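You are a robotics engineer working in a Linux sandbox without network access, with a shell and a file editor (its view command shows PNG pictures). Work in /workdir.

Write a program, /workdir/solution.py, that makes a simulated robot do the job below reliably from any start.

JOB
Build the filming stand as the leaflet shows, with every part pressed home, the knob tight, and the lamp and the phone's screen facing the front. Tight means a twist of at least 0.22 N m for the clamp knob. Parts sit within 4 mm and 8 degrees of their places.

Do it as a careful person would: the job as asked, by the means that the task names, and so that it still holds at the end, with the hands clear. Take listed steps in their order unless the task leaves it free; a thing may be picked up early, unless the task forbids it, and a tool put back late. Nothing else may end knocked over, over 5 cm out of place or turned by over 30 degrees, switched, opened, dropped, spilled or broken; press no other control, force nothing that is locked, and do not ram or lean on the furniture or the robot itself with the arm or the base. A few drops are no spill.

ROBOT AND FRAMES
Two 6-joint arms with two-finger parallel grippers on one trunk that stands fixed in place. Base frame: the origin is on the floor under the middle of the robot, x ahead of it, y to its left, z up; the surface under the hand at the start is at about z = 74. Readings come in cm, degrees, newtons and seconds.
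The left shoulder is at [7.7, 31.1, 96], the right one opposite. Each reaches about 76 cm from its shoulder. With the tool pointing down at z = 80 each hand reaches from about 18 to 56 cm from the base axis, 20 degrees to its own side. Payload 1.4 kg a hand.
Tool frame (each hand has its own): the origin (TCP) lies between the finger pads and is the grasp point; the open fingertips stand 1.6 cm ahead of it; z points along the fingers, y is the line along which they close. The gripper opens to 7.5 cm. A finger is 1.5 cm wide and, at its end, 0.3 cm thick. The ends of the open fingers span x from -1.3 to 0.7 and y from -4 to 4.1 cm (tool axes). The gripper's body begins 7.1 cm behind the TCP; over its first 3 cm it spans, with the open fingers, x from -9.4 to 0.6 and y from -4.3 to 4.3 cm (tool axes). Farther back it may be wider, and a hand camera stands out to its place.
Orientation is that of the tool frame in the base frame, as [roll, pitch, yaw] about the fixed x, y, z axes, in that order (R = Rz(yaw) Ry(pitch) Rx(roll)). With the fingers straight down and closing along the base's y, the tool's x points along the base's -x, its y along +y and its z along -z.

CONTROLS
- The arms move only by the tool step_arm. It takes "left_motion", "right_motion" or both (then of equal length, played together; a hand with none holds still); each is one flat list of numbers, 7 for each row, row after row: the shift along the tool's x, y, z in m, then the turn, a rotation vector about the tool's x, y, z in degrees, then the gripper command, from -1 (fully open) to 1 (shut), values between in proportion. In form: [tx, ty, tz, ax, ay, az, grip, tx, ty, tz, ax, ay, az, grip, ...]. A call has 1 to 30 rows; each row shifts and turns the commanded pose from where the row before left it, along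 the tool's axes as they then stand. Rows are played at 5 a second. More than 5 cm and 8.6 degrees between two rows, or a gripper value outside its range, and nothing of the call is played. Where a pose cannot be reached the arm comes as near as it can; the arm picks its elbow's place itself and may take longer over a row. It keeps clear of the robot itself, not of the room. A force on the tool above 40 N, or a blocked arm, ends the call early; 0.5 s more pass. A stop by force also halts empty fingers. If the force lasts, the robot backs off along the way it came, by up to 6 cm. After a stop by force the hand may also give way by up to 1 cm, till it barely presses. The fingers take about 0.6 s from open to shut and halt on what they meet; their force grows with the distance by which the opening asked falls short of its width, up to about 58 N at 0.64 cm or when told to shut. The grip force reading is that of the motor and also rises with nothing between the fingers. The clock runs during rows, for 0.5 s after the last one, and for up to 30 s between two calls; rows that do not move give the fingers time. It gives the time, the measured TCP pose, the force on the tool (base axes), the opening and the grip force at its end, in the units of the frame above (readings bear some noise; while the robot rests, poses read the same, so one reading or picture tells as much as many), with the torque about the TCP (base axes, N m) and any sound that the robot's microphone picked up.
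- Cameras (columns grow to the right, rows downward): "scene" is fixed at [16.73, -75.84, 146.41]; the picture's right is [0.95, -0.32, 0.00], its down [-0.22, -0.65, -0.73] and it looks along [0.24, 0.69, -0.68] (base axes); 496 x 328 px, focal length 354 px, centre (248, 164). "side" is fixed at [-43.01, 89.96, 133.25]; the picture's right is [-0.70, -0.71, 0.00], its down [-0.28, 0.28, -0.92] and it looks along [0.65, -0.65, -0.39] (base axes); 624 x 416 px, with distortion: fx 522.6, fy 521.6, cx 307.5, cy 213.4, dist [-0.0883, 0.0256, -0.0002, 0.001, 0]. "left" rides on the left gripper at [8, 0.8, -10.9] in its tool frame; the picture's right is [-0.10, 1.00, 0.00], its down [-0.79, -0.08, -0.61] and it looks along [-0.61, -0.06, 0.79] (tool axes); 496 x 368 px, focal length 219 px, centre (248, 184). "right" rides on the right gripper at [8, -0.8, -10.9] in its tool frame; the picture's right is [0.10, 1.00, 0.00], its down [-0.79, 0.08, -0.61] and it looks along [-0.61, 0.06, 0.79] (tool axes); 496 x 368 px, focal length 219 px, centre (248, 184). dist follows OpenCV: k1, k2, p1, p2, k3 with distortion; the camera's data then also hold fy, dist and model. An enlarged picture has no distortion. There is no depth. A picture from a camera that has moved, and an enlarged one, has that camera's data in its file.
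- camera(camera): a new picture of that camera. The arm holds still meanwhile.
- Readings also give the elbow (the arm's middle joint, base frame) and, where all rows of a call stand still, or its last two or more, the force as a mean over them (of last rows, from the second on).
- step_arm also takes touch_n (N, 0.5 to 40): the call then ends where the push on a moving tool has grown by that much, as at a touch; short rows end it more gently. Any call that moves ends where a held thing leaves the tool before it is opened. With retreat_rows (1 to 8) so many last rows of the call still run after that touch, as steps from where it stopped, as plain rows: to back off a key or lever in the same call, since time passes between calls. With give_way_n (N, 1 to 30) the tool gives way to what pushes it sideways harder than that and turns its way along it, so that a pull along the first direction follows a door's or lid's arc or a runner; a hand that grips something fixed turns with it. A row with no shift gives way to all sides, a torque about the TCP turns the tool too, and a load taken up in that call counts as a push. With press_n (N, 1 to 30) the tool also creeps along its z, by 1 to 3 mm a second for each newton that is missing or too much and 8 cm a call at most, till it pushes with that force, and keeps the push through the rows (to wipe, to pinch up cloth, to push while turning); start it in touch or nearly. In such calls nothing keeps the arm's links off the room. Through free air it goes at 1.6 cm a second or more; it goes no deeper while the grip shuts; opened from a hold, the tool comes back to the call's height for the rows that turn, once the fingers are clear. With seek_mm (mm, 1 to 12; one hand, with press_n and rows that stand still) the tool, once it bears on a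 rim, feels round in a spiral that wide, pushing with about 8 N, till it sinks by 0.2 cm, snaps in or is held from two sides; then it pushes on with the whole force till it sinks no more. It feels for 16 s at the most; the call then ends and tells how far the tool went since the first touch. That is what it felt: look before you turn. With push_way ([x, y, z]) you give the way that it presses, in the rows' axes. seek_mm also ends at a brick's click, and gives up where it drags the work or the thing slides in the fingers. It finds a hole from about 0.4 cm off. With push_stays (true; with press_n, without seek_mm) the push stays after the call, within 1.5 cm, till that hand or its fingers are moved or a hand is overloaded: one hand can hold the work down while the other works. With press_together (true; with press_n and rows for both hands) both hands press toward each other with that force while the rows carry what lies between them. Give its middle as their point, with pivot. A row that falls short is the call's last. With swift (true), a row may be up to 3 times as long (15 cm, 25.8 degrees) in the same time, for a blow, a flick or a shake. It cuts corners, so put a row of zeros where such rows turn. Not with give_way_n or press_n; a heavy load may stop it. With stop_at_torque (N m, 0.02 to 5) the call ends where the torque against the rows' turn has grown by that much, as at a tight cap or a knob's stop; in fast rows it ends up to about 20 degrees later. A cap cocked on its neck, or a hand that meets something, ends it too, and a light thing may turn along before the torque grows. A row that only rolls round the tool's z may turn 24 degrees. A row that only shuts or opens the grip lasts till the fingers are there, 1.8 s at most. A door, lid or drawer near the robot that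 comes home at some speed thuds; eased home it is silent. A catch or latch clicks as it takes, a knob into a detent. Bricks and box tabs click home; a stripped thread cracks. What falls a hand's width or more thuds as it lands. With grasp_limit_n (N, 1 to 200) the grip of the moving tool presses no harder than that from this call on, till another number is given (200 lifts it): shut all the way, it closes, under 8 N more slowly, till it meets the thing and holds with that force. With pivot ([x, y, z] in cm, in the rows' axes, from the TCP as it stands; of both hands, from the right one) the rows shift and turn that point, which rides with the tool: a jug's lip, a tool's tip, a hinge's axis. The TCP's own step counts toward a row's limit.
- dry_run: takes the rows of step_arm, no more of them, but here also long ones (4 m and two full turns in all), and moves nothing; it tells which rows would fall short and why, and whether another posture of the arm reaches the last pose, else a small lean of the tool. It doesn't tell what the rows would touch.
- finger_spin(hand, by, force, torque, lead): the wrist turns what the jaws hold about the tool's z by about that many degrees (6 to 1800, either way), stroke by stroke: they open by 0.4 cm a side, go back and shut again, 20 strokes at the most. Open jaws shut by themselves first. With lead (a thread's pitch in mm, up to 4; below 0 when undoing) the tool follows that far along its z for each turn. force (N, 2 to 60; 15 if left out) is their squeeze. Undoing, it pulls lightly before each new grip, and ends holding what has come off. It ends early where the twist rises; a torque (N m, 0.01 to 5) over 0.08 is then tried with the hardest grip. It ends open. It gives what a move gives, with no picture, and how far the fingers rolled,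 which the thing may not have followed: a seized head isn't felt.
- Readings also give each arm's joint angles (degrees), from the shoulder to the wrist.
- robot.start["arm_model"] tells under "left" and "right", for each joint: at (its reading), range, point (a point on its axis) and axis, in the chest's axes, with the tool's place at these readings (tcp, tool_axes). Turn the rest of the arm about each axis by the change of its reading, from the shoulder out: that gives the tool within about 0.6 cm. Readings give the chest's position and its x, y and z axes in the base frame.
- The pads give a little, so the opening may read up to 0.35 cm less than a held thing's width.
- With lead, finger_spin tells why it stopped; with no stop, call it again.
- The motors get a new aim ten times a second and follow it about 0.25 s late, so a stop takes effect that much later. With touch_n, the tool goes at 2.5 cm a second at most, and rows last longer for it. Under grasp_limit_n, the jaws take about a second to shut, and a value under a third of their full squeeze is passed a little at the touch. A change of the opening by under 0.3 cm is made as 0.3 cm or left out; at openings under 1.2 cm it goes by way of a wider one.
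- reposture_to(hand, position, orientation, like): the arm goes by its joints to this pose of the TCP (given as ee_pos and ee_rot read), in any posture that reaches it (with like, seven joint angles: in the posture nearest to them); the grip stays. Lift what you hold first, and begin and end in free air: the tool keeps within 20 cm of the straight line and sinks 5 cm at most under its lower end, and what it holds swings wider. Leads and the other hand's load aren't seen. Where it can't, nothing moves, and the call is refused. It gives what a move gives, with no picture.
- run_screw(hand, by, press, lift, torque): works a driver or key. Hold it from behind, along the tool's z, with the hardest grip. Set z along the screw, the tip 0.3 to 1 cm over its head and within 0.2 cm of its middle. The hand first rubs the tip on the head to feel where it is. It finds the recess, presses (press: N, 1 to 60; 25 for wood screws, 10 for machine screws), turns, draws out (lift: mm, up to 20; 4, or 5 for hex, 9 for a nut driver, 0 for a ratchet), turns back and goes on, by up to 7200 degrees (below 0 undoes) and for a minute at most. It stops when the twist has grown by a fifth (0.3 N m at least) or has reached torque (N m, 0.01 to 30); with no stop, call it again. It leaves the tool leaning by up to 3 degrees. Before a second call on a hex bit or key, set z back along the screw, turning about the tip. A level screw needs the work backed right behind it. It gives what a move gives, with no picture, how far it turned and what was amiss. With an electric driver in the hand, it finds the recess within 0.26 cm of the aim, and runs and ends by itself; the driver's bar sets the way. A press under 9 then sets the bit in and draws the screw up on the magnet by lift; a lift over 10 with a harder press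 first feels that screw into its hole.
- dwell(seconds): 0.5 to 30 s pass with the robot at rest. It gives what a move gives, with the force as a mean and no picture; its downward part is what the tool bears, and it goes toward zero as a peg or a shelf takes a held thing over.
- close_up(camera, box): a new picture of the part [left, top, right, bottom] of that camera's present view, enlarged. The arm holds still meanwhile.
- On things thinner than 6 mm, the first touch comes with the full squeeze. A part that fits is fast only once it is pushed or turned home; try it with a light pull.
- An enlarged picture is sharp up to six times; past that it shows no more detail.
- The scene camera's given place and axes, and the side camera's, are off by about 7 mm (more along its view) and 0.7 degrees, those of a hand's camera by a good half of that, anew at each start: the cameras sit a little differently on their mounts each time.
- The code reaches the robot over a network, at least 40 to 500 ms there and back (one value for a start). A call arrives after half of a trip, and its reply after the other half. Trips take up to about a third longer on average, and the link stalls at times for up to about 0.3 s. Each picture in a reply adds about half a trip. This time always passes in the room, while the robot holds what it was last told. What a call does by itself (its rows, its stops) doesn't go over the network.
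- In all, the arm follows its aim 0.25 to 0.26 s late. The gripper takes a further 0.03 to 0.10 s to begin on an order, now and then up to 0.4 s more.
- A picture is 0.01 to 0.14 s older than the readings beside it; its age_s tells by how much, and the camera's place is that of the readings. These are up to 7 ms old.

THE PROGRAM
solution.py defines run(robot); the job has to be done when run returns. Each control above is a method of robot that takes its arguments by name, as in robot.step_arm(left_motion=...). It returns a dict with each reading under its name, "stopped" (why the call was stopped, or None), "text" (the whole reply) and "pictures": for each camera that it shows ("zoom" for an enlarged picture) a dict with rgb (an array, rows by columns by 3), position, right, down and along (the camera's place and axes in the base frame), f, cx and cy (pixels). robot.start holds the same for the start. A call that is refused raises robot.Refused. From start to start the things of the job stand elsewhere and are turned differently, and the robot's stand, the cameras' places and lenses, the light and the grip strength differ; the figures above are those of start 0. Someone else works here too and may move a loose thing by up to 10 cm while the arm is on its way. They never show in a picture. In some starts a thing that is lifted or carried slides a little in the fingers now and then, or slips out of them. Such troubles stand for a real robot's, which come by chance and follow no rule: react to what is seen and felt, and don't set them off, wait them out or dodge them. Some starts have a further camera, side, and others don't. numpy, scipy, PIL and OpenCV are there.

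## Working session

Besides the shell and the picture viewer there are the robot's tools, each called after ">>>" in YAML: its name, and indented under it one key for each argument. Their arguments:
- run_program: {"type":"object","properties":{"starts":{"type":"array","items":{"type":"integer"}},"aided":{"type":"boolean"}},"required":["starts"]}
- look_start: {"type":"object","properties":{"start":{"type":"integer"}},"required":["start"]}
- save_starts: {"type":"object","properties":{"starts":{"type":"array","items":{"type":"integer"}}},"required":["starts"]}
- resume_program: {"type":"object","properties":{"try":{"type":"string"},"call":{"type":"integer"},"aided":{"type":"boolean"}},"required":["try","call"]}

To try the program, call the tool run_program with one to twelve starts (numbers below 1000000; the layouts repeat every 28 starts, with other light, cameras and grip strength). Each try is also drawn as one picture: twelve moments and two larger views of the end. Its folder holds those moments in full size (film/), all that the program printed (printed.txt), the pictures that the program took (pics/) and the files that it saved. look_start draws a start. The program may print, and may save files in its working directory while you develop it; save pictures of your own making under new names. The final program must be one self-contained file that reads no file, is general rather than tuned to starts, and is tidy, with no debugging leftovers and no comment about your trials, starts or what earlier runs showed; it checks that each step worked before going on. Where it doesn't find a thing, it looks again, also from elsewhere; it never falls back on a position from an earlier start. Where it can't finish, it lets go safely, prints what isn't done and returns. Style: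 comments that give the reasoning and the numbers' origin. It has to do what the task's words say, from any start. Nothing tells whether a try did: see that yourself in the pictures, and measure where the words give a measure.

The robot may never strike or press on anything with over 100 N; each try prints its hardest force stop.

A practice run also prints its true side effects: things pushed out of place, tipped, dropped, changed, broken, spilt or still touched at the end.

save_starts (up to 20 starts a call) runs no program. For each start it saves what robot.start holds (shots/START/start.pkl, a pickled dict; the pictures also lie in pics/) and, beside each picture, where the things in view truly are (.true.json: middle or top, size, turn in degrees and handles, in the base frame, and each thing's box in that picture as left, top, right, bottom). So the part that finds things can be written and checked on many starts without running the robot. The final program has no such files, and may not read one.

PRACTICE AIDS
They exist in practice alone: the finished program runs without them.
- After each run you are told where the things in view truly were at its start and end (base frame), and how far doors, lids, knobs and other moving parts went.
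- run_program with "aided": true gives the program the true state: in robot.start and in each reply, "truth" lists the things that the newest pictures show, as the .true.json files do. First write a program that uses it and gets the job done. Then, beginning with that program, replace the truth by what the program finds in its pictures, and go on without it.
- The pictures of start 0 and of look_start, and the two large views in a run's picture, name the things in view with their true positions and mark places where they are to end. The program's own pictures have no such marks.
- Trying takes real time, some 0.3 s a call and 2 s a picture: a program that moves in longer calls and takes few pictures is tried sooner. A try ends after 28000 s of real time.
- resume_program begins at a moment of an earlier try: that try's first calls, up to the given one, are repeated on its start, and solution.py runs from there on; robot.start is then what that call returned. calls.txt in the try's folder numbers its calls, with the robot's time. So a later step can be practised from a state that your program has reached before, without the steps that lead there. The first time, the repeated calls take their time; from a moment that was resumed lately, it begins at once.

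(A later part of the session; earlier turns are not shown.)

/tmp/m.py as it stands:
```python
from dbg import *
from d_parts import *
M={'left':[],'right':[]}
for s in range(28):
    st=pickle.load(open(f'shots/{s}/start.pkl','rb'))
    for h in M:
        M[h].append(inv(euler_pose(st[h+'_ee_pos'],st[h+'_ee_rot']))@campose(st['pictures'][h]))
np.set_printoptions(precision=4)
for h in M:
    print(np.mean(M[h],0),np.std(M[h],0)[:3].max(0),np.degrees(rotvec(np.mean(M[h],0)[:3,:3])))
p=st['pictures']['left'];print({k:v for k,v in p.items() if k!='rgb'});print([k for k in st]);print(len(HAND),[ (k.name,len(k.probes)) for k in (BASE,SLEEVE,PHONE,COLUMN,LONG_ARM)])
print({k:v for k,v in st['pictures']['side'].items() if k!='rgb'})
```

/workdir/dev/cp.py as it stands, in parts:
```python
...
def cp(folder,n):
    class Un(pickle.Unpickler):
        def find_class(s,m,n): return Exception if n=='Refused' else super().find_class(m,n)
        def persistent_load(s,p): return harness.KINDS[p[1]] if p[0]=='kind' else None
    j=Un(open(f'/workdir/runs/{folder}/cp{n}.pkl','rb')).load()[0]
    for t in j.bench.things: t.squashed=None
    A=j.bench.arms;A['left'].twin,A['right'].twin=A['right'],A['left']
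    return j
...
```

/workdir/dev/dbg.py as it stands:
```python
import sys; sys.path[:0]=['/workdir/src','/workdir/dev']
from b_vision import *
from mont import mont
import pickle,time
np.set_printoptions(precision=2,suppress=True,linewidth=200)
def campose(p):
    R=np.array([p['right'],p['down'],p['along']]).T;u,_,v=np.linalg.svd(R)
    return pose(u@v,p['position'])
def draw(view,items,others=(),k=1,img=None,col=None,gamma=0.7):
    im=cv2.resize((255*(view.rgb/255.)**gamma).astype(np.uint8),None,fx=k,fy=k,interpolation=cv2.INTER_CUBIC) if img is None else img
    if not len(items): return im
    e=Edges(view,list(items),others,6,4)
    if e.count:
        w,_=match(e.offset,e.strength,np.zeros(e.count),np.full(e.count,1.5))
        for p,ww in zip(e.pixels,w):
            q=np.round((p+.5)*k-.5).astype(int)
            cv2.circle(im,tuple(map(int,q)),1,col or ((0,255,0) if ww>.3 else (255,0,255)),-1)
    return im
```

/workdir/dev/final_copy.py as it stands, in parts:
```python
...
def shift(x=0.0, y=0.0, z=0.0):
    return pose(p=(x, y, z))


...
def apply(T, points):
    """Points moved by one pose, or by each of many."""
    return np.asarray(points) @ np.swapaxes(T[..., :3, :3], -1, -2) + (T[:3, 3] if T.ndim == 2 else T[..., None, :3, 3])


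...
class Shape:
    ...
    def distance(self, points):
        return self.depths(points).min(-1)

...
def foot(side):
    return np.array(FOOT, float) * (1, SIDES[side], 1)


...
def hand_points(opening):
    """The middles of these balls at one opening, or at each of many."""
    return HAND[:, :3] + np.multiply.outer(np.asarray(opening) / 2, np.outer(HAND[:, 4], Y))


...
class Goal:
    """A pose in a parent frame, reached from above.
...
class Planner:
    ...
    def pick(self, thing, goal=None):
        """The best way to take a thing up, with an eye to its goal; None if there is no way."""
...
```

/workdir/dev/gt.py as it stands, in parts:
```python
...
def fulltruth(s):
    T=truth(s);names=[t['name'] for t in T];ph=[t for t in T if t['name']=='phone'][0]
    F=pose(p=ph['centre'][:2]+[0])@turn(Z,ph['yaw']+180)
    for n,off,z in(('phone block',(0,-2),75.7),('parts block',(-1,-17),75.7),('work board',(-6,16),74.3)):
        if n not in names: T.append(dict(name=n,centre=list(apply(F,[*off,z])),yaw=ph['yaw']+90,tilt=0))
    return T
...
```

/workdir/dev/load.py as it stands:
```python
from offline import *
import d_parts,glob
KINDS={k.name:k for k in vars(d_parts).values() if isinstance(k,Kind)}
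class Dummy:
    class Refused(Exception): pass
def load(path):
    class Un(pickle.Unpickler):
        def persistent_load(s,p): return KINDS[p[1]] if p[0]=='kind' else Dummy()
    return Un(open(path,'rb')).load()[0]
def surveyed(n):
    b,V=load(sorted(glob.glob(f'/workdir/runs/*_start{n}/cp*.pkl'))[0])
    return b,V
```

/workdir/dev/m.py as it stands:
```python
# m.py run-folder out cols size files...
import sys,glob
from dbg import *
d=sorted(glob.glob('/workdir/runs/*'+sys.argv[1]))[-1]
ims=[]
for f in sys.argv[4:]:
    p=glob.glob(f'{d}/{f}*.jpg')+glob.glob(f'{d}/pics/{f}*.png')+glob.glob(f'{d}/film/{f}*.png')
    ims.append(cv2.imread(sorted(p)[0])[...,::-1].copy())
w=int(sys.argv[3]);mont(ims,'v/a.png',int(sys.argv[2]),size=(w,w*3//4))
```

```bash
cd /workdir; ./l3 057_ | cut -c1-900; for s in 200 203 205 206; do tail -1 runs/057_start$s/log.txt | cut -c1-100; done; sed -n 268,297p src/h_plan.py
```

```text
057_start200: |base@45 L PUT L PUT L L L L L L L L |remote@258 R t1 |column@301 R t1 h1.53 L nosnap h1.43 L nosnap L |sleeve@404 L t1 |shor@441 L <<446 the short arm is not where it was.>> |shor@449 L t1 |sleeve@492 L t1 |long@528 L t1 |sleeve@573 L t1 |medi@603 L t1 |knob@632 L t2 h0.82 |cradle@824 R t1 nosnap h0.30 L |lamp@895 R PUT R L t2 |microp@978 R PUT R L t1 |phone@1061 R t1 |windsc@1109 R PUT R PUT R PUT R L t1 |over@1234 WRONG []  <<1248 The stand is built and checked.>> t=2222
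057_start201: |base@66 L PUT L PUT R L L L PUT |remote@199 R t1 |column@233 R L t3 |sleeve@311 L t3 |shor@359 L t1 |sleeve@396 L t5 |long@467 L t1 |sleeve@514 L t1 |medi@544 L t1 |knob@574 L t2 h0.84 |cradle@756 R L t1 |lamp@830 R t7 |microp@925 R L t1 |phone@982 R t1 |windsc@1033 R PUT R L t3 |over@1140 WRONG []  <<1153 The stand is built and checked.>> t=2216
057_start202: |base@54 R PUT L L L L |remote@156 R t1 |column@189 R L t1 |sleeve@243 L t1 |shor@278 L t1 |sleeve@314 L t1 |long@348 L t1 |sleeve@385 L t1 |medi@425 R L t1 |knob@473 L t3 |cradle@654 R t1 h0.23 |lamp@706 R PUT R L t2 |microp@790 R L t1 |phone@853 R t1 |windsc@901 R L t1 |over@972 WRONG []  <<986 The stand is built and checked.>> t=1778
057_start203: |base@83 L PUT L L PUT |remote@145 R <<154 the hand was stopped short of the shutter remote.>> |remote@158 R <<160 the right arm was stopped on its way.>> |afresh@164 R <<169 the hand was stopped short of the shutter remote.>> |remote@173 R <<175 the right arm was stopped on its way.>> |afresh@179 R <<184 the hand was stopped short of the shutter remote.>> |remote@188 R PUT R t1 |column@231 R L t1 |sleeve@295 L t1 |shor@330 L t1 |sleeve@365 L t3 |long@412 L t1 |sleeve@444 L t1 |medi@482 L t1 |knob@517 L t1 h0.72 |cradle@687 R L t1 |lamp@747 R L <<762 no free way for the left arm.>> |lamp@763 L t1 |microp@819 R PUT R L t1 |phone@900 R t1 |windsc@950 R PUT R L t2 |over@1043 WRONG []  <<1057 The stand is built and checked.>> t=1904
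057_start204: |base@63 L PUT L |remote@107 R t1 |column@137 R L t2 |sleeve@204 L t1 |shor@245 L t1 |sleeve@294 L t1 |long@329 L t2 |sleeve@378 L t1 |medi@411 L t1 |knob@444 L t2 h0.66 |cradle@602 R t1 |lamp@649 R t4 <<699 Leaving out a view: no free way for the left arm.>> t6 <<731 Leaving out a view: no free way for the left arm.>> t3 |microp@765 L PUT R PUT R L t1 |phone@856 R t1 |windsc@905 R L t2 |over@994 WRONG []  <<1008 The stand is built and checked.>> t=1710
057_start205: |base@61 L L PUT L |remote@131 R <<139 the shutter remote is not where it was.>> |remote@140 R t1 |column@173 R L t2 |sleeve@248 L t1 |shor@282 L PUT L t1 |sleeve@340 L t1 |long@375 L t1 |sleeve@409 L t1 |medi@444 L t1 |knob@491 L <<513 the fingers did not close on the clamp knob as planned.>> |knob@516 L t1 h0.72 |cradle@675 R PUT R L t1 |lamp@769 R t3 |microp@832 L t6 L |phone@921 R t1 |windsc@971 R L <<1017 the windscreen does not sit in the hand as it should.>> |windsc@1020 <<1023 the stand is not where it was.>> |afresh@1024 <<1027 no free way for the left arm.>> |windsc@1028 t1 |over@1067 WRONG []  <<1081 The stand is built and checked.>> t=1969
057_start206: |base@61 L PUT L |remote@102 R <<108 the shutter remote is not where it was.>> |remote@109 SEEK R t1 |column@153 R PUT R L t1 |sleeve@242 L t1 |shor@287 L t1 |sleeve@348 L t1 |long@386 L t1 |sleeve@425 L t1 |medi@458 L t1 |knob@485 L t1 h0.85 |cradle@663 R L t1 |lamp@732 R t16 |microp@868 R PUT R L t1 |phone@950 SEEK R t1 |windsc@1011 R L t1 |over@1082 WRONG []  <<1095 The stand is built and checked.>> t=1927
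057_start207: |base@66 L PUT L <<102 the long arm slipped out of the hand.>> |base@106 R <<126 the long arm does not sit in the hand as it should.>> |base@129 L PUT R <<177 'NoneType' object has no attribute 'kind'.>> TRACEBACK |base@178 <<178 'NoneType' object has no attribute 'kind'.>> TRACEBACK |base@179 <<179 'NoneType' object has no attribute 'kind'.>> TRACEBACK |base@180 <<180 'NoneType' object has no attribute 'kind'.>> TRACEBACK |base@181 <<181 'NoneType' object has no attribute 'kind'.>> TRACEBACK |base@182 <<182 'NoneType' object has no attribute 'kind'.>> TRACEBACK |base@183 <<183 'NoneType' object has no attribute 'kind'.>> TRACEBACK <<183 Giving up: nine tries have failed. Not done: shutter remote, column, sleeve, short arm, sleeve, long arm, sleeve, medium arm, clamp knob, cradle, lamp, microphone, phone, windscreen>> t=424
057_start208: |base@59 L PUT L |remote@112 R t1 |column@141 R L t1 |sleeve@197 L t1 |shor@232 L t1 |sleeve@267 L t1 h1.29 L |long@319 L t1 |sleeve@368 L t2 |medi@421 R t1 |knob@470 L t1 |cradle@635 R t1 h0.21 |lamp@682 R t1 |microp@729 R L t1 |phone@786 R t6 <<879 the phone does not lie in its slot.>> |phone@881 t2 <<915 the phone does not lie in its slot.>> |afresh@919 t1 <<955 the phone does not lie in its slot.>> |phone@957 t1 <<992 the phone does not lie in its slot.>> |afresh@994 t1 <<1025 the phone does not lie in its slot.>> |phone@1027 t1 h1.34 <<1078 the phone hangs on the end of its slot.>> |afresh@1083 L <<1093 the fingers did not close on the phone as planned.>> |phone@1096 h1.20 <<1102 the phone hangs on the end of its slot.>> |phone@1103 h1.48 <<1109 the phone hangs on the end of its slot.>> <<1109 Giving up: nine tries have failed. Not done: phone, windscreen>> t=1986
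057_start209: |base@148 L |remote@172 SEEK <<238 no shutter remote is to be seen.>> |remote@239 SEEK R <<275 the shutter remote is not where it was.>> |afresh@276 R t1 |column@314 R L t2 |sleeve@398 L t2 |shor@443 L t1 |sleeve@486 L t1 |long@520 L t1 |sleeve@554 L t2 |medi@590 L t1 |knob@621 L t5 |cradle@780 R <<790 the hand was stopped short of the cradle.>> |cradle@794 L R t1 |lamp@859 SEEK <<940 the lamp is nowhere to be seen.>> |lamp@941 SEEK <<1029 the lamp is nowhere to be seen.>> |afresh@1030 SEEK <<1125 the lamp is nowhere to be seen.>> |lamp@1126 SEEK <<1213 the lamp is nowhere to be seen.>> |afresh@1214 SEEK <<1288 the lamp is nowhere to be seen.>> |lamp@1289 SEEK L <<1370 the lamp is not where it was.>> |afresh@1373 SEEK <<1457 the lamp is nowhere to be seen.>> |lamp@1458 SEEK R L t1 |microp@1540 R PUT R L t1 |phone@1632 R t1 |windsc@1694 R PUT R L t1 |over@1787 WRONG []  <<18
[1248 t=2222 cpu=211] SAYS The stand is built and checked.
[1057 t=1904 cpu=213] SAYS The stand is built and checked.
[1081 t=1969 cpu=197] SAYS The stand is built and checked.
[1095 t=1927 cpu=173] SAYS The stand is built and checked.
        bench, taker, kind, obstacles = self.bench, giver.twin, giver.load.kind, self.bench.obstacles()
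        gives, takes = Holds([inv(giver.load.local)], [giver.width + 0.2], [0]), self.takes(taker, kind, goal, obstacles)
        if not len(takes):
            return None, None
        poses, costs = self.passing(giver, kind, gives, takes, 5000)
        j, costs = costs[:, 0].argmin(1), costs[:, 0].min(1)
        order = np.argsort(costs)[:min(300, np.isfinite(costs).sum())]
        poses, j, costs = poses[order], j[order], costs[order]
        gap, balls = bench.thing_gaps(kind, poses, obstacles), []
        for arm, tools in ((giver, poses @ gives.poses), (taker, poses @ takes.poses[j])):
            for back in (STAND_OFF, 0):
                frames = arm.frames(arm.joints(tools @ shift(z=-back), True))
                gap = np.min([gap, bench.arm_gaps(arm, frames, obstacles, False), bench.hand_gaps(frames[:, 6], WIDEST, obstacles)], 0)
            balls.append(arm_balls(frames))
        # Leaving out the fingers, the arms have to stay as far apart as the robot itself would keep them.
        bodies = np.arange(len(BALL_RADII)) != FINGER_BALL
        apart_by = ball_gaps(*balls)[:, bodies][:, :, bodies]
        costs += np.where((gap > 2) & (apart_by.min((1, 2), initial=9) > -1), 2 / np.maximum(gap, 2), np.inf)
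        if np.isinf(costs.min(initial=np.inf)):
            return None, None
        k = costs.argmin()
        return poses[k], Pick(costs[k], taker, takes.poses[j[k]], takes.widths[j[k]], min(takes.widths[j[k]] + 1.6, WIDEST))

    # ---- whole moves

    def skewed_holds(self, arm, thing, obstacles):
        """Pinches at a slant to a thing's faces. Where they are needed few fit, so the roomiest are varied over and over."""
        kind, plain, count = thing.kind, all_holds(thing.kind), 40000
        # A round thing rolls out from between the fingertips unless they are past its widest.
        steepest = 0.35 if kind.turns > 4 else 0.9
```

```bash
cd /workdir; ./l2 207 "STEP base" | head -40; cat dev/s4.py; cat dev/harness.py
```

```text
runs/057_start207
[66 t=190 cpu=67] STEP base
 adopt base .38 clear [35.8 -8.9 76.3] tilt 0 1 views
 adopt short arm .23 clear [37.9 17.9 75.6] tilt 1 1 views
 adopt short arm .31 clear [37.9 17.9 75.6] tilt 1 2 views
[75 t=228 cpu=70] GRASP short arm left cost .9 slant 1 at [37.9 17.9 75.6] grip [-. . 1.95]
 width 3.36 want 3.4 off [-.06 .01 -.05 .02 .12 -.18]
 in hand [-.12 -.04 -.01 .38 -.6 -.72]
[84 t=240 cpu=71] PUT [41.61 30.65 74.61]
 adopt long arm .28 clear [24.1 17. 75.7] tilt 2 1 views
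[95 t=256 cpu=72] GRASP long arm left cost 1.2 slant 2 at [24.1 17. 75.7] grip [-. . 1.95]
 width 3.36 want 3.4 off [-.1 .01 .02 -.03 .06 -.11]
 [102 t=267.5] step_arm {} stopped: stopped in row 7 (left hand): the held thing left the tool; the commanded pose is now the measured one {'stopped in row 7 (left hand)': 'the held thing left the too
[102 t=268 cpu=72] SAYS Trying again: the long arm slipped out of the hand.
[106 t=273 cpu=72] STEP base
 adopt long arm .28 [24. 17.3 75.7] tilt 179 1 views
 adopt long arm .33 [24. 17.3 75.7] tilt 2 2 views
 adopt long arm .42 clear [24. 17.3 75.7] tilt 1 3 views
[112 t=287 cpu=76] GRASP long arm right cost 1.0 slant 1 at [24. 17.3 75.7] grip [-. . 1.95]
 width 3.36 want 3.4 off [.06 .02 -.03 .24 .25 -.09]
[126 t=313 cpu=76] SAYS Trying again: the long arm does not sit in the hand as it should.
[129 t=319 cpu=76] STEP base
 adopt sleeve .44 clear [40.9 5.9 75.6] tilt 1 1 views
[131 t=326 cpu=77] GRASP sleeve left cost 1.0 slant 1 at [40.9 5.9 75.6] grip [-. . 1.9]
 width 3.12 want 3.2 off [-. .07 -. .65 -.54 .23]
 in hand [-.06 -.02 .02 -.13 .39 .34]
[144 t=353 cpu=80] PUT [22.8 9.89 74.59]
[151 t=364 cpu=80] GRASP base right cost .9 slant 10 at [35.8 -8.9 76.3] grip [-. 2.38 3.09]
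 [153 t=378.1] step_arm {} stopped: None {'heard': 'thud'}
 width 3.8 want 3.8 off [-.1 -.02 -.02 -.06 .18 -.49]
 [171 t=410 cpu=80] dragged off [-.06 .73 . . -. 1.88]
 adopt base .39 clear [35.7 9. 76.4] tilt 0 1 views
[177 t=414 cpu=82] SAYS Trying again: 'NoneType' object has no attribute 'kind'.
Traceback (most recent call last):
 File "/workdir/src/k_job.py", line 508, in attempt
 File "/workdir/src/k_job.py", line 545, in <lambda>
 File "/workdir/src/k_job.py", line 231, in move_base
 File "/workdir/src/k_job.py", line 193, in put_aside
 File "/workdir/src/h_plan.py", line 359, in putting
AttributeError: 'NoneType' object has no attribute 'kind'
# offline take_stock on recorded views: s4.py START... (env TRACE=1, ALL=1, PIC=1)
from load import *
import j_scout,os,glob,re,harness
from j_scout import Scout
from s2 import err
def stock(n):
    for d in sorted(glob.glob(f'/workdir/runs/*_start{n}'))[::-1]:
        m=re.search(r'CHECKPOINT (\d+) stock',open(d+'/log.txt').read())
        if m:
            class Un(pickle.Unpickler):
                def find_class(s,m,n): return Exception if n=='Refused' else super().find_class(m,n)
                def persistent_load(s,p): return harness.KINDS[p[1]] if p[0]=='kind' else None
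            sc,far,near=Un(open(f'{d}/cp{m[1]}.pkl','rb')).load()[0]
            for t in sc.bench.things: t.squashed=None
            if int(d.split('/')[-1][:3])<=55 and not os.environ.get('OLD'):
                P=sc.bench.belief.P
                for a in sc.bench.arms.values():
                    for k,new in ((4,1.9),(5,2.5)):
                        k+=a.offsets.start;P+=(new**2-P[k,k])/P[k,k]**2*np.outer(P[k],P[k])
            return sc,far,near
    b,V=surveyed(n)
    for v in V[:7]: v.covers.append((TRUNK,inv(v.camera)))
    return Scout(b),V[1:7],V[7:]
def run(n):
    sc,far,near=stock(n);b=sc.bench;t0=time.time();o=[];adopt,admit,place=Search.adopt,Search.admit,Scout.calibrate
    def logged(s,k,r):
        e=err(b,k,r.T,n)
        if e or os.environ.get('ALL'): o.append(f"{k.name[:7]} {r.score:.2f}{'c'*int(r.clear)} {e};")
        return adopt(s,k,r)
    def adm(s,v):
        return admit(s,v)
    def off():
        e=[t.middle-min((u['centre'] for u in fulltruth(n%28) if NAMES[u['name']] is t.kind),key=lambda c:norm(c-t.middle)) for t in b.things if t.kind not in(LEAFLET,WORK_BOARD)]
        return np.median(e,0)[:2].round(1) if e else ''
    def pl(s,groups):
        best,up=Search.best,b.belief.update;seen=[];used=[]
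        def bs(q,k):
            r=best(q,k)
            if r.score>.2: seen.append(f'{q.clues[0].view.name[0]}{k.name[:3]}{r.score*100:.0f}')
            return r
        Search.best=bs;b.belief.update=lambda *a:(used.append(1),up(*a));place(s,groups);Search.best=best;del b.belief.update
        d=[b.belief.covariance(v.eye.jacobian(v.ground(v.size/2,BOARD))-far[2].eye.jacobian(v.ground(v.size/2,BOARD))) for v in near]
        o.append(f'[{len(used)}/{len(seen)} d{max(math.sqrt(c[0,0]+c[1,1]) for c in d):.1f}]')
        if os.environ.get('TRACE'): print(*seen)
    Search.admit,Search.adopt,Scout.calibrate=adm,logged,pl
    search,missing=sc.take_stock(far,near);Search.admit,Search.adopt,Scout.calibrate=admit,adopt,place
    print(n,f'{time.time()-t0:.0f}s off',off(),*o,*['NO '+k.name for k in missing],'doubt',sum(not getattr(t,'sure',0) for t in b.things)-1,flush=True)
    if os.environ.get('PIC'):
        for v in far+near: v.camera=v.eye.T
        mont([draw(v,[(t.kind.shape,t.T) for t in b.things if t.kind is not WORK_BOARD]) for v in near],'v/a.png',4,size=(400,300))
if __name__=='__main__':
    for n in sys.argv[1:]: run(int(n))
from offline import *
import traceback
LOG=open('log.txt','w')
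def log(*a): print(*a,file=LOG,flush=True)
DEG=np.array([1,1,1,57.3,57.3,57.3])
Link.n=property(lambda s:s.robot.n);Link.truth=property(lambda s:s.robot.truth);Link.last=property(lambda s:s.robot.last)
class Proxy:
    def __init__(s,r): s._r=r;s.start=r.start;s.Refused=r.Refused;s.n=0;s.last=r.start;s.truth=r.start.get('truth');s.verbose=False
    def __getattr__(s,name):
        f=getattr(s._r,name)
        def call(**k):
            s.n+=1
            try: r=f(**k)
            except s.Refused as e: log('  REFUSED',name,str(e)[:300]);raise
            if r.get('truth'): s.truth=r['truth']
            if 't' in r: s.last=r
            known=('t','stopped','text','pictures','truth','chest position','chest axes')
            extra={a:b for a,b in r.items() if a not in known and not any(a.endswith(e) for e in('_ee_pos','_ee_rot','_ft_force','_ft_torque','_width','_gripper_force','_joint angles','_elbow','_mean force','stops so far',"z of",'of its own'))}
            if r.get('stopped') or extra or s.verbose: log(f'  [{s.n} t={r.get("t")}]',name,{a:b for a,b in k.items() if 'motion' not in a},'stopped:',r.get('stopped'),extra)
            return r
        return call
def from_truth(bench,n):
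    T=fulltruth(n%28);things={}
    for t in T:
        k=NAMES[t['name']];C=candidates(t)
        th=bench.add(k,C[0],spread(.1,.1,.05,.5,.5,1));th.cands=C;th.truthname=t['name']
    return bench.things
def disambiguate(bench,th,view):
    if len(th.cands)==1: return
    view.camera=view.eye.T
    others=[(t.kind.shape,t.T) for t in bench.things if t is not th and t.kind is not WORK_BOARD]
    F=[fit([view],[(th.kind.shape,np.eye(4))],C,spread(.5,.5,.3,2,2,3),others) for C in th.cands]
    i=int(np.argmax([f.support for f in F]));log('  cands',th.name,[round(f.support,2) for f in F])
    th.reset(bench.room,th.cands[i],spread(.3,.3,.1,1,1,2));bench.lay(th)
    if F[i].support>.4: th.cands=[th.cands[i]]
def truth_of(robot,th):
    c=[t for t in robot.truth or [] if NAMES.get(t['name']) is th.kind]
    if not c: return None
    t=min(c,key=lambda t:norm(t['centre']-th.middle))
    return f"true {t['centre']} yaw {t['yaw']} tilt {t['tilt']} est-true {th.middle-t['centre']}"
COUNT=[0]
def patch():
    obs=Bench.observe
    def observe(self,view,thing,*a,**k):
        T0=thing.T;f=obs(self,view,thing,*a,**k)
        if not hasattr(view,'img'): view.img=None;COUNT[0]+=1;view.no=COUNT[0]
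        if not thing.checked and thing.parent is self.room and not thing.tumbled: return f
        view.camera=view.eye.T
        view.img=draw(view,[(thing.shape,thing.T if f.support>=.35 else f.T)],[(t.kind.shape,t.T) for t in self.things if t is not thing and t.kind is not WORK_BOARD],img=view.img)
        cv2.imwrite(f'o{view.no:03d}.jpg',view.img[...,::-1])
        log(f'  o{view.no} [{self.robot.n}] {thing.name} sup {f.support:.2f} n {f.count} d {between(T0,f.T)*DEG}',truth_of(self.robot,thing) or '')
        return f
    Bench.observe=observe
    st=Arm.settle
    def settle(self,T,point,allowed,*a,**k):
        e0=lever(point-self.T[:3,3])@between(self.T,T);n=self.robot.n;r=st(self,T,point,allowed,*a,**k)
        log(f'  settle {self.robot.n-n} calls: {e0*DEG} -> {lever(point-self.T[:3,3])@between(self.T,T)*DEG}');return r
    Arm.settle=settle
import os,json,d_parts
KINDS={k.name:k for k in vars(d_parts).values() if isinstance(k,Kind)}
def save(obj,robot,tag=''):
    class Pk(pickle.Pickler):
        def persistent_id(s,o):
            if isinstance(o,Kind): return ('kind',o.name)
            if isinstance(o,Proxy): return ('robot',0)
    for o in (obj,getattr(obj,'scout',obj)):
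        for a in ('survey','move_base'): getattr(o,'__dict__',{}).pop(a,None)
    with open(f'cp{robot.n}.pkl','wb') as f: Pk(f).dump((obj,robot.n,robot.truth,robot.last,COUNT[0]))
    log('CHECKPOINT',robot.n,tag)
def resumed(robot):
    """state saved by an earlier try, if this is a resumed one"""
    if robot.start.get('t',9)<.5: return None
    def when(f,n): return float([l.split()[1] for l in open(f'/workdir/runs/{f}/calls.txt') if l.split()[0]==n][0])
    folder,n=min((l.split() for l in open('/workdir/resume.txt') if l.strip()),key=lambda a:abs(when(*a)-robot.start['t']));robot=Proxy(robot)
    class Un(pickle.Unpickler):
        def find_class(s,m,n): return robot.Refused if n=='Refused' else super().find_class(m,n)
        def persistent_load(s,p): return KINDS[p[1]] if p[0]=='kind' else robot
    obj,robot.n,robot.truth,robot.last,COUNT[0]=Un(open(f'/workdir/runs/{folder}/cp{n}.pkl','rb')).load();patch()
    for t in obj.bench.things: t.squashed=None
    if not isinstance(obj.robot,Link):
        obj.robot=obj.bench.robot=Link(robot)
        for a in obj.bench.arms.values(): a.robot=obj.robot
    A=obj.bench.arms;A['left'].twin,A['right'].twin=A['right'],A['left']
    for a in A.values(): a.aim=None
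    return robot,obj
```

```bash
cd /workdir; grep -n "TRUNK =" -A6 src/*.py; grep -n "def unhidden" -A22 src/b_vision.py; grep -n "def hides" -A16 src/a_geom.py src/b_vision.py; sed -n '/GRASP long arm right/,/SAYS/p' runs/057_start207/log.txt | cut -c1-170; ./py dev/m.py 057_start207 3 500 o043 o044 o045
```

```text
src/d_parts.py:182:TRUNK = Shape(box(32.8, 87, 79.3, 85.9, "black") + box(12, 12, 85, 170, "black")
src/d_parts.py-183-              + [lathe([(6.2, 85), (6.2, 100)], "black", foot(side)[:2], 12)[0] for side in SIDES], None)
38:    def unhidden(self, points, others):
39-        """Which points lie in the picture and behind neither the hand nor the other things."""
40-        eye = self.camera[:3, 3]
41-        seen = self.holds(self.project(points)) & ((points - eye) @ self.camera[:3, 2] > 2)
42-        for centre, radius in self.balls:
43-            seen &= ((np.linalg.norm(cross(unit(points - eye), centre - eye), axis=1) > radius)
44-                     | ((points - eye) @ (centre - eye) < (centre - eye) @ (centre - eye)))
45-        for shape, T in [(s, self.camera @ T) for s, T in self.covers] + list(others):
46-            rays = points[seen] - eye
47-            middle = apply(T, shape.middle) - eye
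48-            near = np.flatnonzero(seen)[np.linalg.norm(cross(unit(rays), middle), axis=1) < shape.reach]
49-            if len(near):
50-                back = inv(T)
51-                seen[near] = ~shape.hides(apply(back, points[near]), apply(back, eye), 0.1)
52-        return seen
53-
54-
55-class Edges:
56-    """For the edge points of posed shapes in one view: the picture's edges that lie across them."""
57-
58-    PEAKS = 5
59-
60-    def __init__(self, view, items, others, search, gap):
src/a_geom.py:235:    def hides(self, points, eye, slack=0.03):
src/a_geom.py-236-        """Which points have this shape between them and the eye (all in the shape's frame)."""
src/a_geom.py-237-        ray = eye - points
src/a_geom.py-238-        length = np.linalg.norm(ray, axis=1, keepdims=True)
src/a_geom.py-239-        height = points @ self.planes[:, :3].T + self.planes[:, 3]
src/a_geom.py-240-        slope = (ray / length) @ self.planes[:, :3].T
src/a_geom.py-241-        slope[np.abs(slope) < 1e-9] = 1e-9
src/a_geom.py-242-        t = -height / slope
src/a_geom.py-243-        enter = np.maximum.reduceat(np.where(slope < 0, t, -1e9), self.first, axis=1)
src/a_geom.py-244-        leave = np.minimum.reduceat(np.where(slope > 0, t, 1e9), self.first, axis=1)
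src/a_geom.py-245-        return (np.minimum(leave, length) - np.maximum(enter, 0) > slack).any(1)
src/a_geom.py-246-
src/a_geom.py-247-    def outline(self, eye, stride=1):
src/a_geom.py-248-        """Edge points seen from the eye: places, directions, outward normals of the silhouette, indices."""
src/a_geom.py-249-        i = np.arange(0, len(self.point), stride)
src/a_geom.py-250-        sight = eye - self.point[i]
src/a_geom.py-251-        front1, front2 = (sight * self.n1[i]).sum(1) > 0, (sight * self.n2[i]).sum(1) > 0
[112 t=287 cpu=76] GRASP long arm right cost 1.0 slant 1  at [24.  17.3 75.7] grip [-0.    0.    1.95]
  o43 [117] long arm sup 0.83 n 89 d [-0.01 -0.08  0.03  0.38 -0.15 -0.22] 
  settle 2 calls: [-0.13  0.2   0.08  0.17 -0.16  0.18] -> [-0.04  0.07  0.12 -0.17 -0.47  0.18]
  settle 1 calls: [-0.07  0.21  0.03  0.36 -0.13  0.09] -> [-0.04  0.06  0.08 -0.09 -0.26  0.09]
  width 3.36 want 3.4 off [ 0.06  0.02 -0.03  0.24  0.25 -0.09]
  o44 [125] long arm sup 0.00 n 0 d [0. 0. 0. 0. 0. 0.] 
  o45 [126] long arm sup 0.00 n 0 d [0. 0. 0. 0. 0. 0.] 
[126 t=313 cpu=76] SAYS Trying again: the long arm does not sit in the hand as it should.
```

View /workdir/v/a.png

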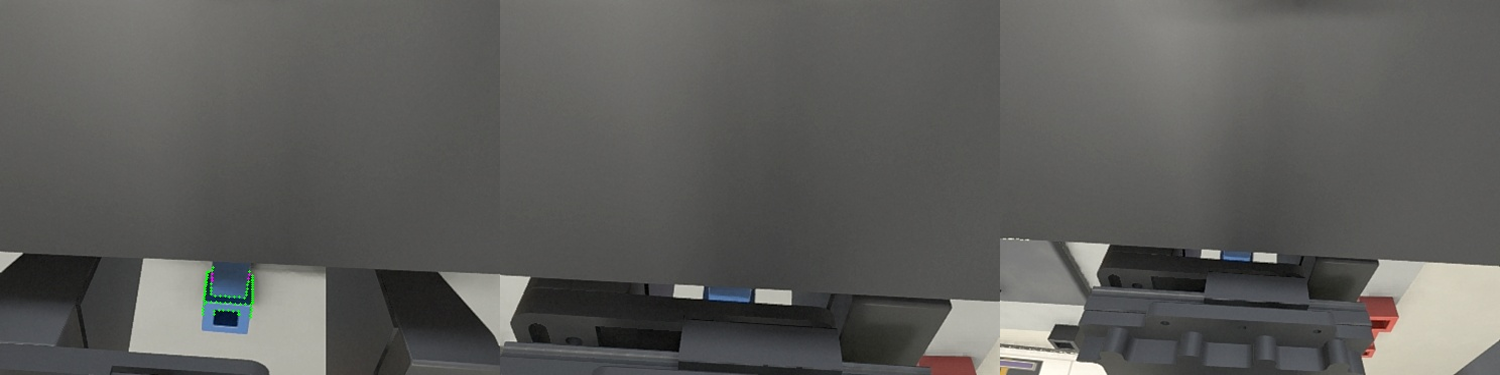

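```bash
cd /workdir; sed -n '/STEP shutter/,/STEP column/p' runs/057_start203/log.txt | grep -v "^  o[0-9]\|settle\|CHECK" | cut -c1-330 | head -40; grep -n "HAND =" -B12 -A14 src/d_parts.py
```

```text
[145 t=369 cpu=89] STEP shutter remote 
  adopt shutter remote 0.36 clear [ 20.6 -30.4  75.4] tilt 0 1 views
[149 t=382 cpu=89] GRASP shutter remote right cost 2.9 slant 5  at [ 20.6 -30.4  75.4] grip [ 0.   -0.06  2.25]
  [154 t=394.0] step_arm {} stopped: None {'right hand out of reach, approached as far as the arm can': "row 3 (row 3: the arm would meet the robot's body; short by 0.3 cm and 0.0 degrees)"}
[154 t=394 cpu=89] SAYS Trying again: the hand was stopped short of the shutter remote.
[158 t=399 cpu=89] STEP shutter remote 
[158 t=399 cpu=90] GRASP shutter remote right cost 4.3 slant 5  at [ 20.8 -30.6  75.5] grip [-0.06 -0.    2.25]
  [160 t=410.5] step_arm {} stopped: None {'right hand out of reach, approached as far as the arm can': "row 19 (row 19: the arm would meet the robot's body; short by 0.3 cm and 0.0 degrees)"}
[160 t=410 cpu=90] SAYS Trying again: the right arm was stopped on its way.
[164 t=415 cpu=90] STEP shutter remote afresh
[164 t=415 cpu=90] GRASP shutter remote right cost 7.7 slant 5  at [ 20.8 -30.6  75.5] grip [ 0.   -0.06  2.25]
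  [169 t=428.7] step_arm {} stopped: None {'right hand out of reach, approached as far as the arm can': "row 2 (row 2: the arm would meet the robot's body; short by 0.3 cm and 0.0 degrees)"}
[169 t=429 cpu=91] SAYS Trying again: the hand was stopped short of the shutter remote.
[173 t=434 cpu=91] STEP shutter remote 
[173 t=434 cpu=91] GRASP shutter remote right cost 9.3 slant 5  at [ 20.8 -30.6  75.5] grip [-0.06 -0.    2.25]
  [175 t=442.0] step_arm {} stopped: None {'right hand out of reach, approached as far as the arm can': "row 3 (row 3: the arm would meet the robot's body; short by 0.3 cm and 0.0 degrees)"}
[175 t=442 cpu=91] SAYS Trying again: the right arm was stopped on its way.
[179 t=447 cpu=91] STEP shutter remote afresh
[179 t=447 cpu=92] GRASP shutter remote right cost 12.7 slant 5  at [ 20.8 -30.6  75.5] grip [ 0.   -0.06  2.25]
  [184 t=458.9] step_arm {} stopped: None {'right hand out of reach, approached as far as the arm can': "row 2 (row 2: the arm would meet the robot's body; short by 0.3 cm and 0.0 degrees)"}
[184 t=459 cpu=92] SAYS Trying again: the hand was stopped short of the shutter remote.
[188 t=464 cpu=92] STEP shutter remote 
[188 t=464 cpu=92] GRASP shutter remote right cost 14.2 slant 25  at [ 20.8 -30.6  75.5] grip [ 0.   -0.3   2.18]
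  width 2.9 want 3.0 off [ 0.06  0.03 -0.1   0.36 -0.3  -0.28]
  in hand [ 0.14  0.01 -0.11  0.46  1.67  0.19]
  direct inf
[195 t=474 cpu=93] PUT [ 28.07 -28.03  74.59]
[202 t=484 cpu=94] GRASP shutter remote right cost 2.0 slant 0  at [ 28.2 -28.   75.4] grip [-0.    0.    2.25]
  width 2.9 want 3.0 off [-0.04 -0.05  0.02 -0.06 -0.1   0.26]
  in hand [0.05 0.01 0.01 0.01 0.76 0.18]
  direct 1.1
[213 t=501 cpu=94] FIT right cost 1.1 slant 0 short 0.0
  tap[227] aim [0.01 0.  ] hover [ 0.02 -0.01] land [ 0.01 -0.06] h -0.47 rot [ 0.1 -0.1 -0.3]
  [227 t=511 cpu=95] sink off [ 0.01 -0.06  0.13  0.06 -0.09 -0.3 ] h 0.13
  [231 t=514 cpu=95] left high 0.06 
[231 t=514 cpu=95] STEP column 
141-
142-def hand_probes():
143-    """Small balls (x, y, z, radius, side) that cover the shut hand; side says which way a ball goes on opening."""
144-    tip, wedge = finger(1, 0, 1.5, 0.04)
145-    root = box(9.3, 2.2, -7.1, -5.6, "black", (-3.85, 1.3))
146-    rows = [np.c_[points * (1, side, 1), np.full(len(points), radius), np.full(len(points), side)]
147-            for solids, spacing, radius in (([tip], 0.7, 0.0), ([wedge] + root, 1.6, 0.3))
148-            for points in [surface(solids, spacing)[0]] for side in (1, -1)]
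149-    palm = surface([Solid(s.corners - 0.3 * np.sign(s.corners - s.corners.mean(0)), "black") for s in PALM], 1.6)[0]
150-    return np.vstack(rows + [np.c_[palm, np.full(len(palm), 0.6), np.zeros(len(palm))]])
151-
152-
153:HAND = hand_probes()
154-
155-
156-def hand_points(opening):
157-    """The middles of these balls at one opening, or at each of many."""
158-    return HAND[:, :3] + np.multiply.outer(np.asarray(opening) / 2, np.outer(HAND[:, 4], Y))
159-
160-
161-# Larger balls (link, centre, radius) for the whole arm; link 6 is the tool.
162-ARM_BALLS = ([(1, (0, 0, z), 5.0) for z in (2, 9, 16, 24)] + [(2, (-5.5, 0, z), 4.8) for z in (3, 10, 17, 24)]
163-             + [(3, (0, 0, 6), 4.8), (3, (-4, 0, 7), 4.0)]
164-             + [(6, centre, radius) for centre, radius in (((-4.4, 0, -15), 4.0), ((-6, 0, -7), 6.0), ((-2, 0, -7), 6.0),
165-                                                           ((-1, 0, -1.5), 4.2), ((3, 0, -12.3), 2.0), ((9.3, 0, -12.3), 2.8))])
166-BALL_RADII = np.array([radius for _, _, radius in ARM_BALLS])
167-UPPER_BALLS, LINK_BALLS = (sum(link < last for link, _, _ in ARM_BALLS) for last in (2, 6))
```

```bash
cd /workdir; cat dev/cp.py; cat > /tmp/t.py <<'E'
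from cp import *
from k_job import *
j=cp('057_start203',158);b=j.bench;r=b.all(REMOTE)[0];a=b.arms['right']
for k in range(3):
    p=j.planner.pick(r,Goal(j.base, shift(*FRAME, 1.2), 0.6, "slide", 0.5))
    T=r.T@p.grasp
    for back in (0,2,3.5):
        P=apply(T@shift(z=-back),hand_points(p.opening));d=TRUNK.distance(P)-HAND[:,3]
        print(round(p.cost,1),back,d.min().round(2),HAND[d.argmin()].round(1),P[d.argmin()].round(1),T[:3,0].round(2))
    j.planner.tried.append((p.arm,T))
print(a.root.T[:3,3],foot('right'))
E
./py /tmp/t.py; grep -l "meet the robot" runs/05*/log.txt; grep -h "meet the\|out of reach" runs/05[5-7]*/log.txt | cut -c1-260 | head -20
```

```text
# load a checkpoint offline: j=cp('044_start68',901)
from aid import *
import harness
def cp(folder,n):
    class Un(pickle.Unpickler):
        def find_class(s,m,n): return Exception if n=='Refused' else super().find_class(m,n)
        def persistent_load(s,p): return harness.KINDS[p[1]] if p[0]=='kind' else None
    j=Un(open(f'/workdir/runs/{folder}/cp{n}.pkl','rb')).load()[0]
    for t in j.bench.things: t.squashed=None
    A=j.bench.arms;A['left'].twin,A['right'].twin=A['right'],A['left']
    return j
def goal_of(j,step): 
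    return next(g for i,(k,g) in enumerate(k_job.leaflet(j.base,j.placed)) if i==step)
4.3 0 0.19 [ 0.8 -2.4 -5.6  0.3 -1. ] [ 16.9 -34.   82.6] [-0.7   0.71  0.08]
4.3 2 0.31 [ 0.8 -2.4 -5.6  0.3 -1. ] [ 17.  -34.1  84.6] [-0.7   0.71  0.08]
4.3 3.5 0.4 [ 0.8 -2.4 -5.6  0.3 -1. ] [ 17.1 -34.2  86.1] [-0.7   0.71  0.08]
7.7 0 0.6 [ 0.8  2.4 -5.6  0.3  1. ] [ 17.3 -27.5  82.6] [-0.71 -0.7   0.09]
7.7 2 0.73 [ 0.8  2.4 -5.6  0.3  1. ] [ 17.4 -27.4  84.6] [-0.71 -0.7   0.09]
7.7 3.5 0.82 [ 0.8  2.4 -5.6  0.3  1. ] [ 17.5 -27.3  86.1] [-0.71 -0.7   0.09]
9.3 0 0.19 [ 0.8 -2.4 -5.6  0.3 -1. ] [ 16.9 -34.   82.6] [-0.7   0.71  0.08]
9.3 2 0.31 [ 0.8 -2.4 -5.6  0.3 -1. ] [ 17.  -34.1  84.6] [-0.7   0.71  0.08]
9.3 3.5 0.4 [ 0.8 -2.4 -5.6  0.3 -1. ] [ 17.1 -34.2  86.1] [-0.7   0.71  0.08]
[  7.12 -30.17  95.49] [  6. -30.  96.]
runs/050_start84/log.txt
runs/051_start0/log.txt
runs/057_start203/log.txt
runs/057_start209/log.txt
  [401 t=1036.9] step_arm {} stopped: None {'right hand out of reach, approached as far as the arm can': 'row 10 (row 10: joint 4 at its end (1 is at the shoulder); short by 1.0 cm and 0.0 degrees)'}
  [154 t=394.0] step_arm {} stopped: None {'right hand out of reach, approached as far as the arm can': "row 3 (row 3: the arm would meet the robot's body; short by 0.3 cm and 0.0 degrees)"}
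  [160 t=410.5] step_arm {} stopped: None {'right hand out of reach, approached as far as the arm can': "row 19 (row 19: the arm would meet the robot's body; short by 0.3 cm and 0.0 degrees)"}
  [169 t=428.7] step_arm {} stopped: None {'right hand out of reach, approached as far as the arm can': "row 2 (row 2: the arm would meet the robot's body; short by 0.3 cm and 0.0 degrees)"}
  [175 t=442.0] step_arm {} stopped: None {'right hand out of reach, approached as far as the arm can': "row 3 (row 3: the arm would meet the robot's body; short by 0.3 cm and 0.0 degrees)"}
  [184 t=458.9] step_arm {} stopped: None {'right hand out of reach, approached as far as the arm can': "row 2 (row 2: the arm would meet the robot's body; short by 0.3 cm and 0.0 degrees)"}
  [653 t=1204.3] step_arm {} stopped: None {'left hand out of reach, approached as far as the arm can': 'row 1 (row 1: joint 6 at its end (1 is at the shoulder); short by 0.3 cm and 2.0 degrees)'}
  [655 t=1205.9] step_arm {} stopped: None {'left hand out of reach, approached as far as the arm can': 'row 1 (row 1: joint 6 at its end (1 is at the shoulder); short by 0.4 cm and 1.0 degrees)'}
  [657 t=1207.5] step_arm {} stopped: None {'left hand out of reach, approached as far as the arm can': 'row 1 (row 1: joint 6 at its end (1 is at the shoulder); short by 0.5 cm and 2.0 degrees)'}
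  [790 t=1525.8] step_arm {} stopped: None {'right hand out of reach, approached as far as the arm can': "row 1 (row 1: the arm would meet the robot's body; short by 0.5 cm and 0.0 degrees)"}
```

```bash
cd /workdir; for s in 209 203 202 208; do echo $s; sed -n '/STEP clamp knob/,/STEP cradle/p' runs/057_start$s/log.txt | sed -n '/left high/,$p' | grep "torque\|clamp knob sup" | sed 's/step_arm.*stopped: stopped in//; s/; the commanded.*//; s/clamp knob sup//; s/  */ /g' | awk '/row/{print; next} {printf "%s z%s; ", $2, $(NF-3)}' | cut -c1-420; echo; done; grep -n "stop_at_torque" runs/057_start209/calls.txt | cut -c1-200 | tail -4
```

```text
209
[696] z0.54; [708] z0.34; [719] z-0.; [728] z0.; [738] z-0.03; [747] z-0.05;  [753 t=1451.8] row 8 (left hand): the torque grew by the amount asked
[757] z0.05; [767] z-0.05;  [774 t=1492.1] row 6 (left hand): the torque grew by the amount asked
[778] z-0.; 

203
[559] z0.06;  [563 t=978.0] row 5 (left hand): the torque grew by the amount asked
[567] z0.02;  [572 t=990.1] row 11 (left hand): the torque grew by the amount asked
[576] z0.03; [587] z-0.09; [600] z-0.04; [613] z-0.07; [622] z-0.09; [631] z-0.09; [641] z-0.1; [651] z-0.08; [666] z-0.16;  [671 t=1251.2] row 26 (left hand): the torque grew by the amount asked
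[676] z-0.03;  [681 t=1267.1] row 4 (left hand): the torque grew by the amount asked
[685] z-0.04; 

202
[532] z0.07; [543] z0.46; [555] z-1.06; [565] z-0.05; [573] z-0.06; [584] z-0.06; [593] z-0.06; [603] z-0.11; [614] z-0.09; [623] z-0.03; [633] z-0.06;  [641 t=1191.2] row 11 (left hand): the torque grew by the amount asked
[645] z-0.06;  [648 t=1200.2] row 4 (left hand): the torque grew by the amount asked
[652] z-0.03; 

208
[511] z-0.07; [520] z0.14; [528] z0.21; [540] z-0.1; [551] z-0.13; [565] z-0.11; [579] z-0.08; [593] z-0.09; [608] z-0.13; [617] z-0.03;  [622 t=1193.0] row 9 (left hand): the torque grew by the amount asked
[626] z-0.04;  [629 t=1205.5] row 4 (left hand): the torque grew by the amount asked
[633] z-0.; 
```

```bash
cd /workdir; sed -n '/STEP phone/,/SAYS/p' runs/057_start208/log.txt | grep "phone\|GRASP\|width\|in hand\|direct\|FIT\|tap\|sink" | sed 's/  */ /g; s/\[ /[/g; s/ \]/]/g; s/\([[ -]\)0\./\1./g' | cut -c1-150 | head -50; grep -n "^PHONE" -A5 src/d_parts.py; grep -n "^CRADLE" -A4 src/d_parts.py
```

```text
[786 t=1439 cpu=116] STEP phone 
 o202 [789] phone sup .32 n 175 d [.54 -.22 1.93 .18 -2.04 -.04] 
 notfound phone .07
 o203 [791] phone sup .56 n 211 d [1.27 -.05 -1.51 .09 1.02 .18] 
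 adopt phone .13 [47.7 -11.6 78.2] tilt 3 2 views
 o204 [793] phone sup .58 n 184 d [.09 .03 .1 -1.07 1.98 -1.2] 
 adopt phone .14 clear [47.9 -11.7 78.4] tilt 1 3 views
 o205 [794] phone block sup .79 n 184 d [. -.03 -.12 .02 .01 .11] 
[794 t=1460 cpu=119] GRASP phone right cost 2.5 slant 30 at [47.9 -11.7 78.4] grip [.35 . 6.01]
 o206 [796] phone sup .64 n 169 d [-.02 .07 -.8 -.4 3.39 -.5] 
 width .83 want .9 off [-.04 -. -.03 -.71 -.22 -.78]
 o207 [805] phone sup .57 n 131 d [.43 .05 -.23 1.09 -21.88 -.21] 
 in hand [-.05 .02 .01 -. -2.83 .07]
 direct 1.6
 o208 [807] phone sup .56 n 286 d [-.09 -.33 .82 5.53 .67 .51] 
[807 t=1484 cpu=119] FIT right cost .0 slant 34 short .0
 o209 [808] microphone sup .52 n 35 d [-.08 -.01 .04 -.14 -.31 .06] 
 o209 [808] phone sup .54 n 196 d [-.04 -.11 .61 6.69 .27 .11] 
 o210 [817] microphone sup .60 n 37 d [-.03 -.03 .04 -.07 -.17 .07] 
 o210 [817] phone sup .60 n 150 d [-.05 .12 -1.47 3.14 .31 .23] 
 o211 [820] microphone sup .64 n 47 d [.03 -.05 -.03 .32 -.03 .01] 
 o211 [820] phone sup .40 n 233 d [-.24 -.24 -1.55 -10.31 -1.69 -3.14] 
 o212 [827] microphone sup .00 n 0 d [. . . . . .] 
 o212 [827] phone sup .49 n 138 d [-.24 .25 -.56 -4.41 -1.01 .41] 
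 o213 [828] microphone sup .68 n 50 d [.11 .21 -.03 .11 .04 -.08] 
 o213 [828] phone sup .25 n 310 d [.02 .22 .04 -.24 -.06 .17] 
 o214 [829] microphone sup .00 n 0 d [. . . . . .] 
 o214 [829] phone sup .23 n 255 d [-.04 1.28 .44 5.75 -.02 .76] 
 tap[833] aim [-. -.] hover [-.12 .03] land [.11 .69] h -.20 rot [1.5 -.7 .1]
 tap[838] aim [-.07 -.] hover [. .17] land [.25 .7] h -.16 rot [1.5 -1. .2]
 tap[842] aim [-.17 -.] hover [-.14 -.05] land [.08 .52] h -.19 rot [1.4 -.7 -.3]
 tap[845] aim [-.21 -.] hover [-.17 -.03] land [.09 .5] h -.16 rot [1.2 -.6 .1]
 o215 [850] microphone sup .73 n 33 d [.02 -.03 .05 -.08 -.05 -.13] 
 o215 [850] phone sup .38 n 145 d [.02 1.1 .32 -2.27 -.02 .12] 
 o216 [852] microphone sup .46 n 21 d [.06 -.02 -.1 .1 -.13 -.01] 
 o216 [852] phone sup .68 n 208 d [.15 -.57 -.91 -8.83 .52 1.6] 
 o217 [860] microphone sup .90 n 11 d [-.03 -.24 .22 -.12 .28 -.01] 
 o217 [860] phone sup .56 n 104 d [-.24 -.38 -.66 .09 -.73 .45] 
 o218 [861] microphone sup .71 n 50 d [.03 .04 .01 .1 .02 .02] 
 o218 [861] phone sup .21 n 324 d [-. .23 -.23 -.17 -.11 .16] 
 o219 [862] microphone sup .00 n 0 d [. . . . . .] 
 o219 [862] phone sup .33 n 270 d [-.07 .67 -.27 -7.51 .11 .43] 
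 tap[866] aim [-.12 -.] hover [-.1 .14] land [-.17 .62] h -.42 rot [1.2 -.7 .5]
 tap[870] aim [.01 .] hover [.02 .03] land [-.17 .02] h -.58 rot [.1 .3 -.3]
 [877 t=1592 cpu=130] sink off [.19 .54 1.5 2.23 -1.07 .17] h 1.50
 o220 [879] microphone sup .00 n 0 d [. . . . . .] 
 o220 [879] phone sup .61 n 202 d [.39 -.33 .39 -2.2 -.15 .9] 
[879 t=1593 cpu=131] SAYS Trying again: the phone does not lie in its slot.
[881 t=1597 cpu=131] STEP phone 
 direct 3.4
101:PHONE = Kind("phone", box(14.8, 0.88, 0, 7.1, "purple", radius=0.35) + box(14.2, 0.02, 0.22, 6.88, "black", (0, -0.45))
102-             + box(14.2, 0.02, 0.1, 7.0, "purple", (0, 0.45)),
103-             box(14.8, 0.9, 0, 7.1, "purple"), rests=[Y, -Y], steady=0, mass=0.19,
104-             grips=[((x, 0, z), Y, 0.9, (x / 2.5) ** 2 + 0.2 * (z < 5)) for x in (0, -2, 2, -4, 4) for z in (5.4, 4.0)]
105-             + [((x, y, 3.55), Z, 7.1, 8) for x in (-2.5, 2.5) for y in (-0.5, 0.5)])
106-WINDSCREEN = Kind("windscreen", lathe([(1.48, 0), (1.645, 0.6), (1.645, 2.8), (1.31, 3.59), (0.59, 4.0)], "orange"),
--
109:PHONE_BLOCK = Kind("phone block", holed(7, 18, [(-2, 0, 1.06, 15.2), (1.8, 0, 1.36, 1.36)]), box(7, 18, 0, 2.2, "wood"))
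110-# The phone hides much of its block, so at first the two are sought as one.
111:PHONE_IN_BLOCK = Kind("phone in its block", PHONE_BLOCK.shape.solids + box(0.88, 14.8, 2.2, 7.55, "phone", (-2, 0), 0.35))
112-PARTS_BLOCK = Kind("parts block", holed(11, 19, [(-3, 7, 2.16, 2.16), (3, 0, 1.36, 1.36), (-3, -6, 1.36, 1.36)]),
113-                   box(11, 19, 0, 2.2, "wood"))
114-LEAFLET = Kind("leaflet", box(42, 0.1, 0, 29.7, "white"), box(44, 2, -1, 30.7, "white"), rests=[(0, 0.5, -0.866)])
115-WORK_BOARD = Kind("work board", box(84, 35, 0, 0.6, "mat"), turns=2)
116-
85:CRADLE = Kind("cradle", PEG + box(15.6, 1.78, 1.4, 1.73, "light") + walls((15.6, 1.78), (15.0, 1.01), 1.73, 3.39, "light"),
86-              PEG + box(15.6, 1.8, 1.4, 3.4, "light"), turns=2, rests=[Y, Z], mass=0.05,
87-              grips=[((x, 0, 2.6), Y, 1.8, (x / 4) ** 2) for x in (0, -2.5, 2.5, -5, 5, -6.8, 6.8)]
88-              + [((x, 0, 2.4), Z, 2.0, (x / 4) ** 2) for x in (-2.6, 2.6, -3.8, 3.8, -5.5, 5.5)] + [((0, 0, 0.25), X, 1.2, 4)])
89-LAMP = Kind("lamp", PEG + box(2.18, 2.18, 1.4, 2.0, "black", radius=0.08) + box(6.4, 1.94, 2.0, 6.6, "black", radius=0.3)
```

```bash
cd /workdir; ./py dev/m.py 057_start208 3 500 o202 o203 o204 o206 o207 o208; grep -i "phone" runs/057_start208/printed.txt | head; ls runs/057_start208 | grep -v "^o[0-9]\|^cp" ; ./py -c "
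from offline import *
print([ (t['name'],t['centre'],t['yaw'],t['tilt']) for t in fulltruth(208%28) if 'phone' in t['name']])"
```

```text
Trying again: the phone does not lie in its slot.
Trying again: the phone does not lie in its slot.
Trying again: the phone does not lie in its slot.
Trying again: the phone does not lie in its slot.
Trying again: the phone does not lie in its slot.
Trying again: the phone hangs on the end of its slot.
Trying again: the fingers did not close on the phone as planned.
Trying again: the phone hangs on the end of its slot.
Trying again: the phone hangs on the end of its slot.
Giving up: nine tries have failed. Not done: phone, windscreen
calls.txt
film
film.png
log.txt
pics
printed.txt
solution.py
[('phone', [48.4, -12.1, 78.6], -177.0, 0), ('microphone', [34.9, -42.1, 75.1], 101.0, 95), ('phone cradle', [48.5, -15.9, 77.1], 3.0, 0), ('phone block', [np.float64(48.50467191248589), np.float64(-14.097259069509148), np.float64(75.7)], -87.0, 0)]
```

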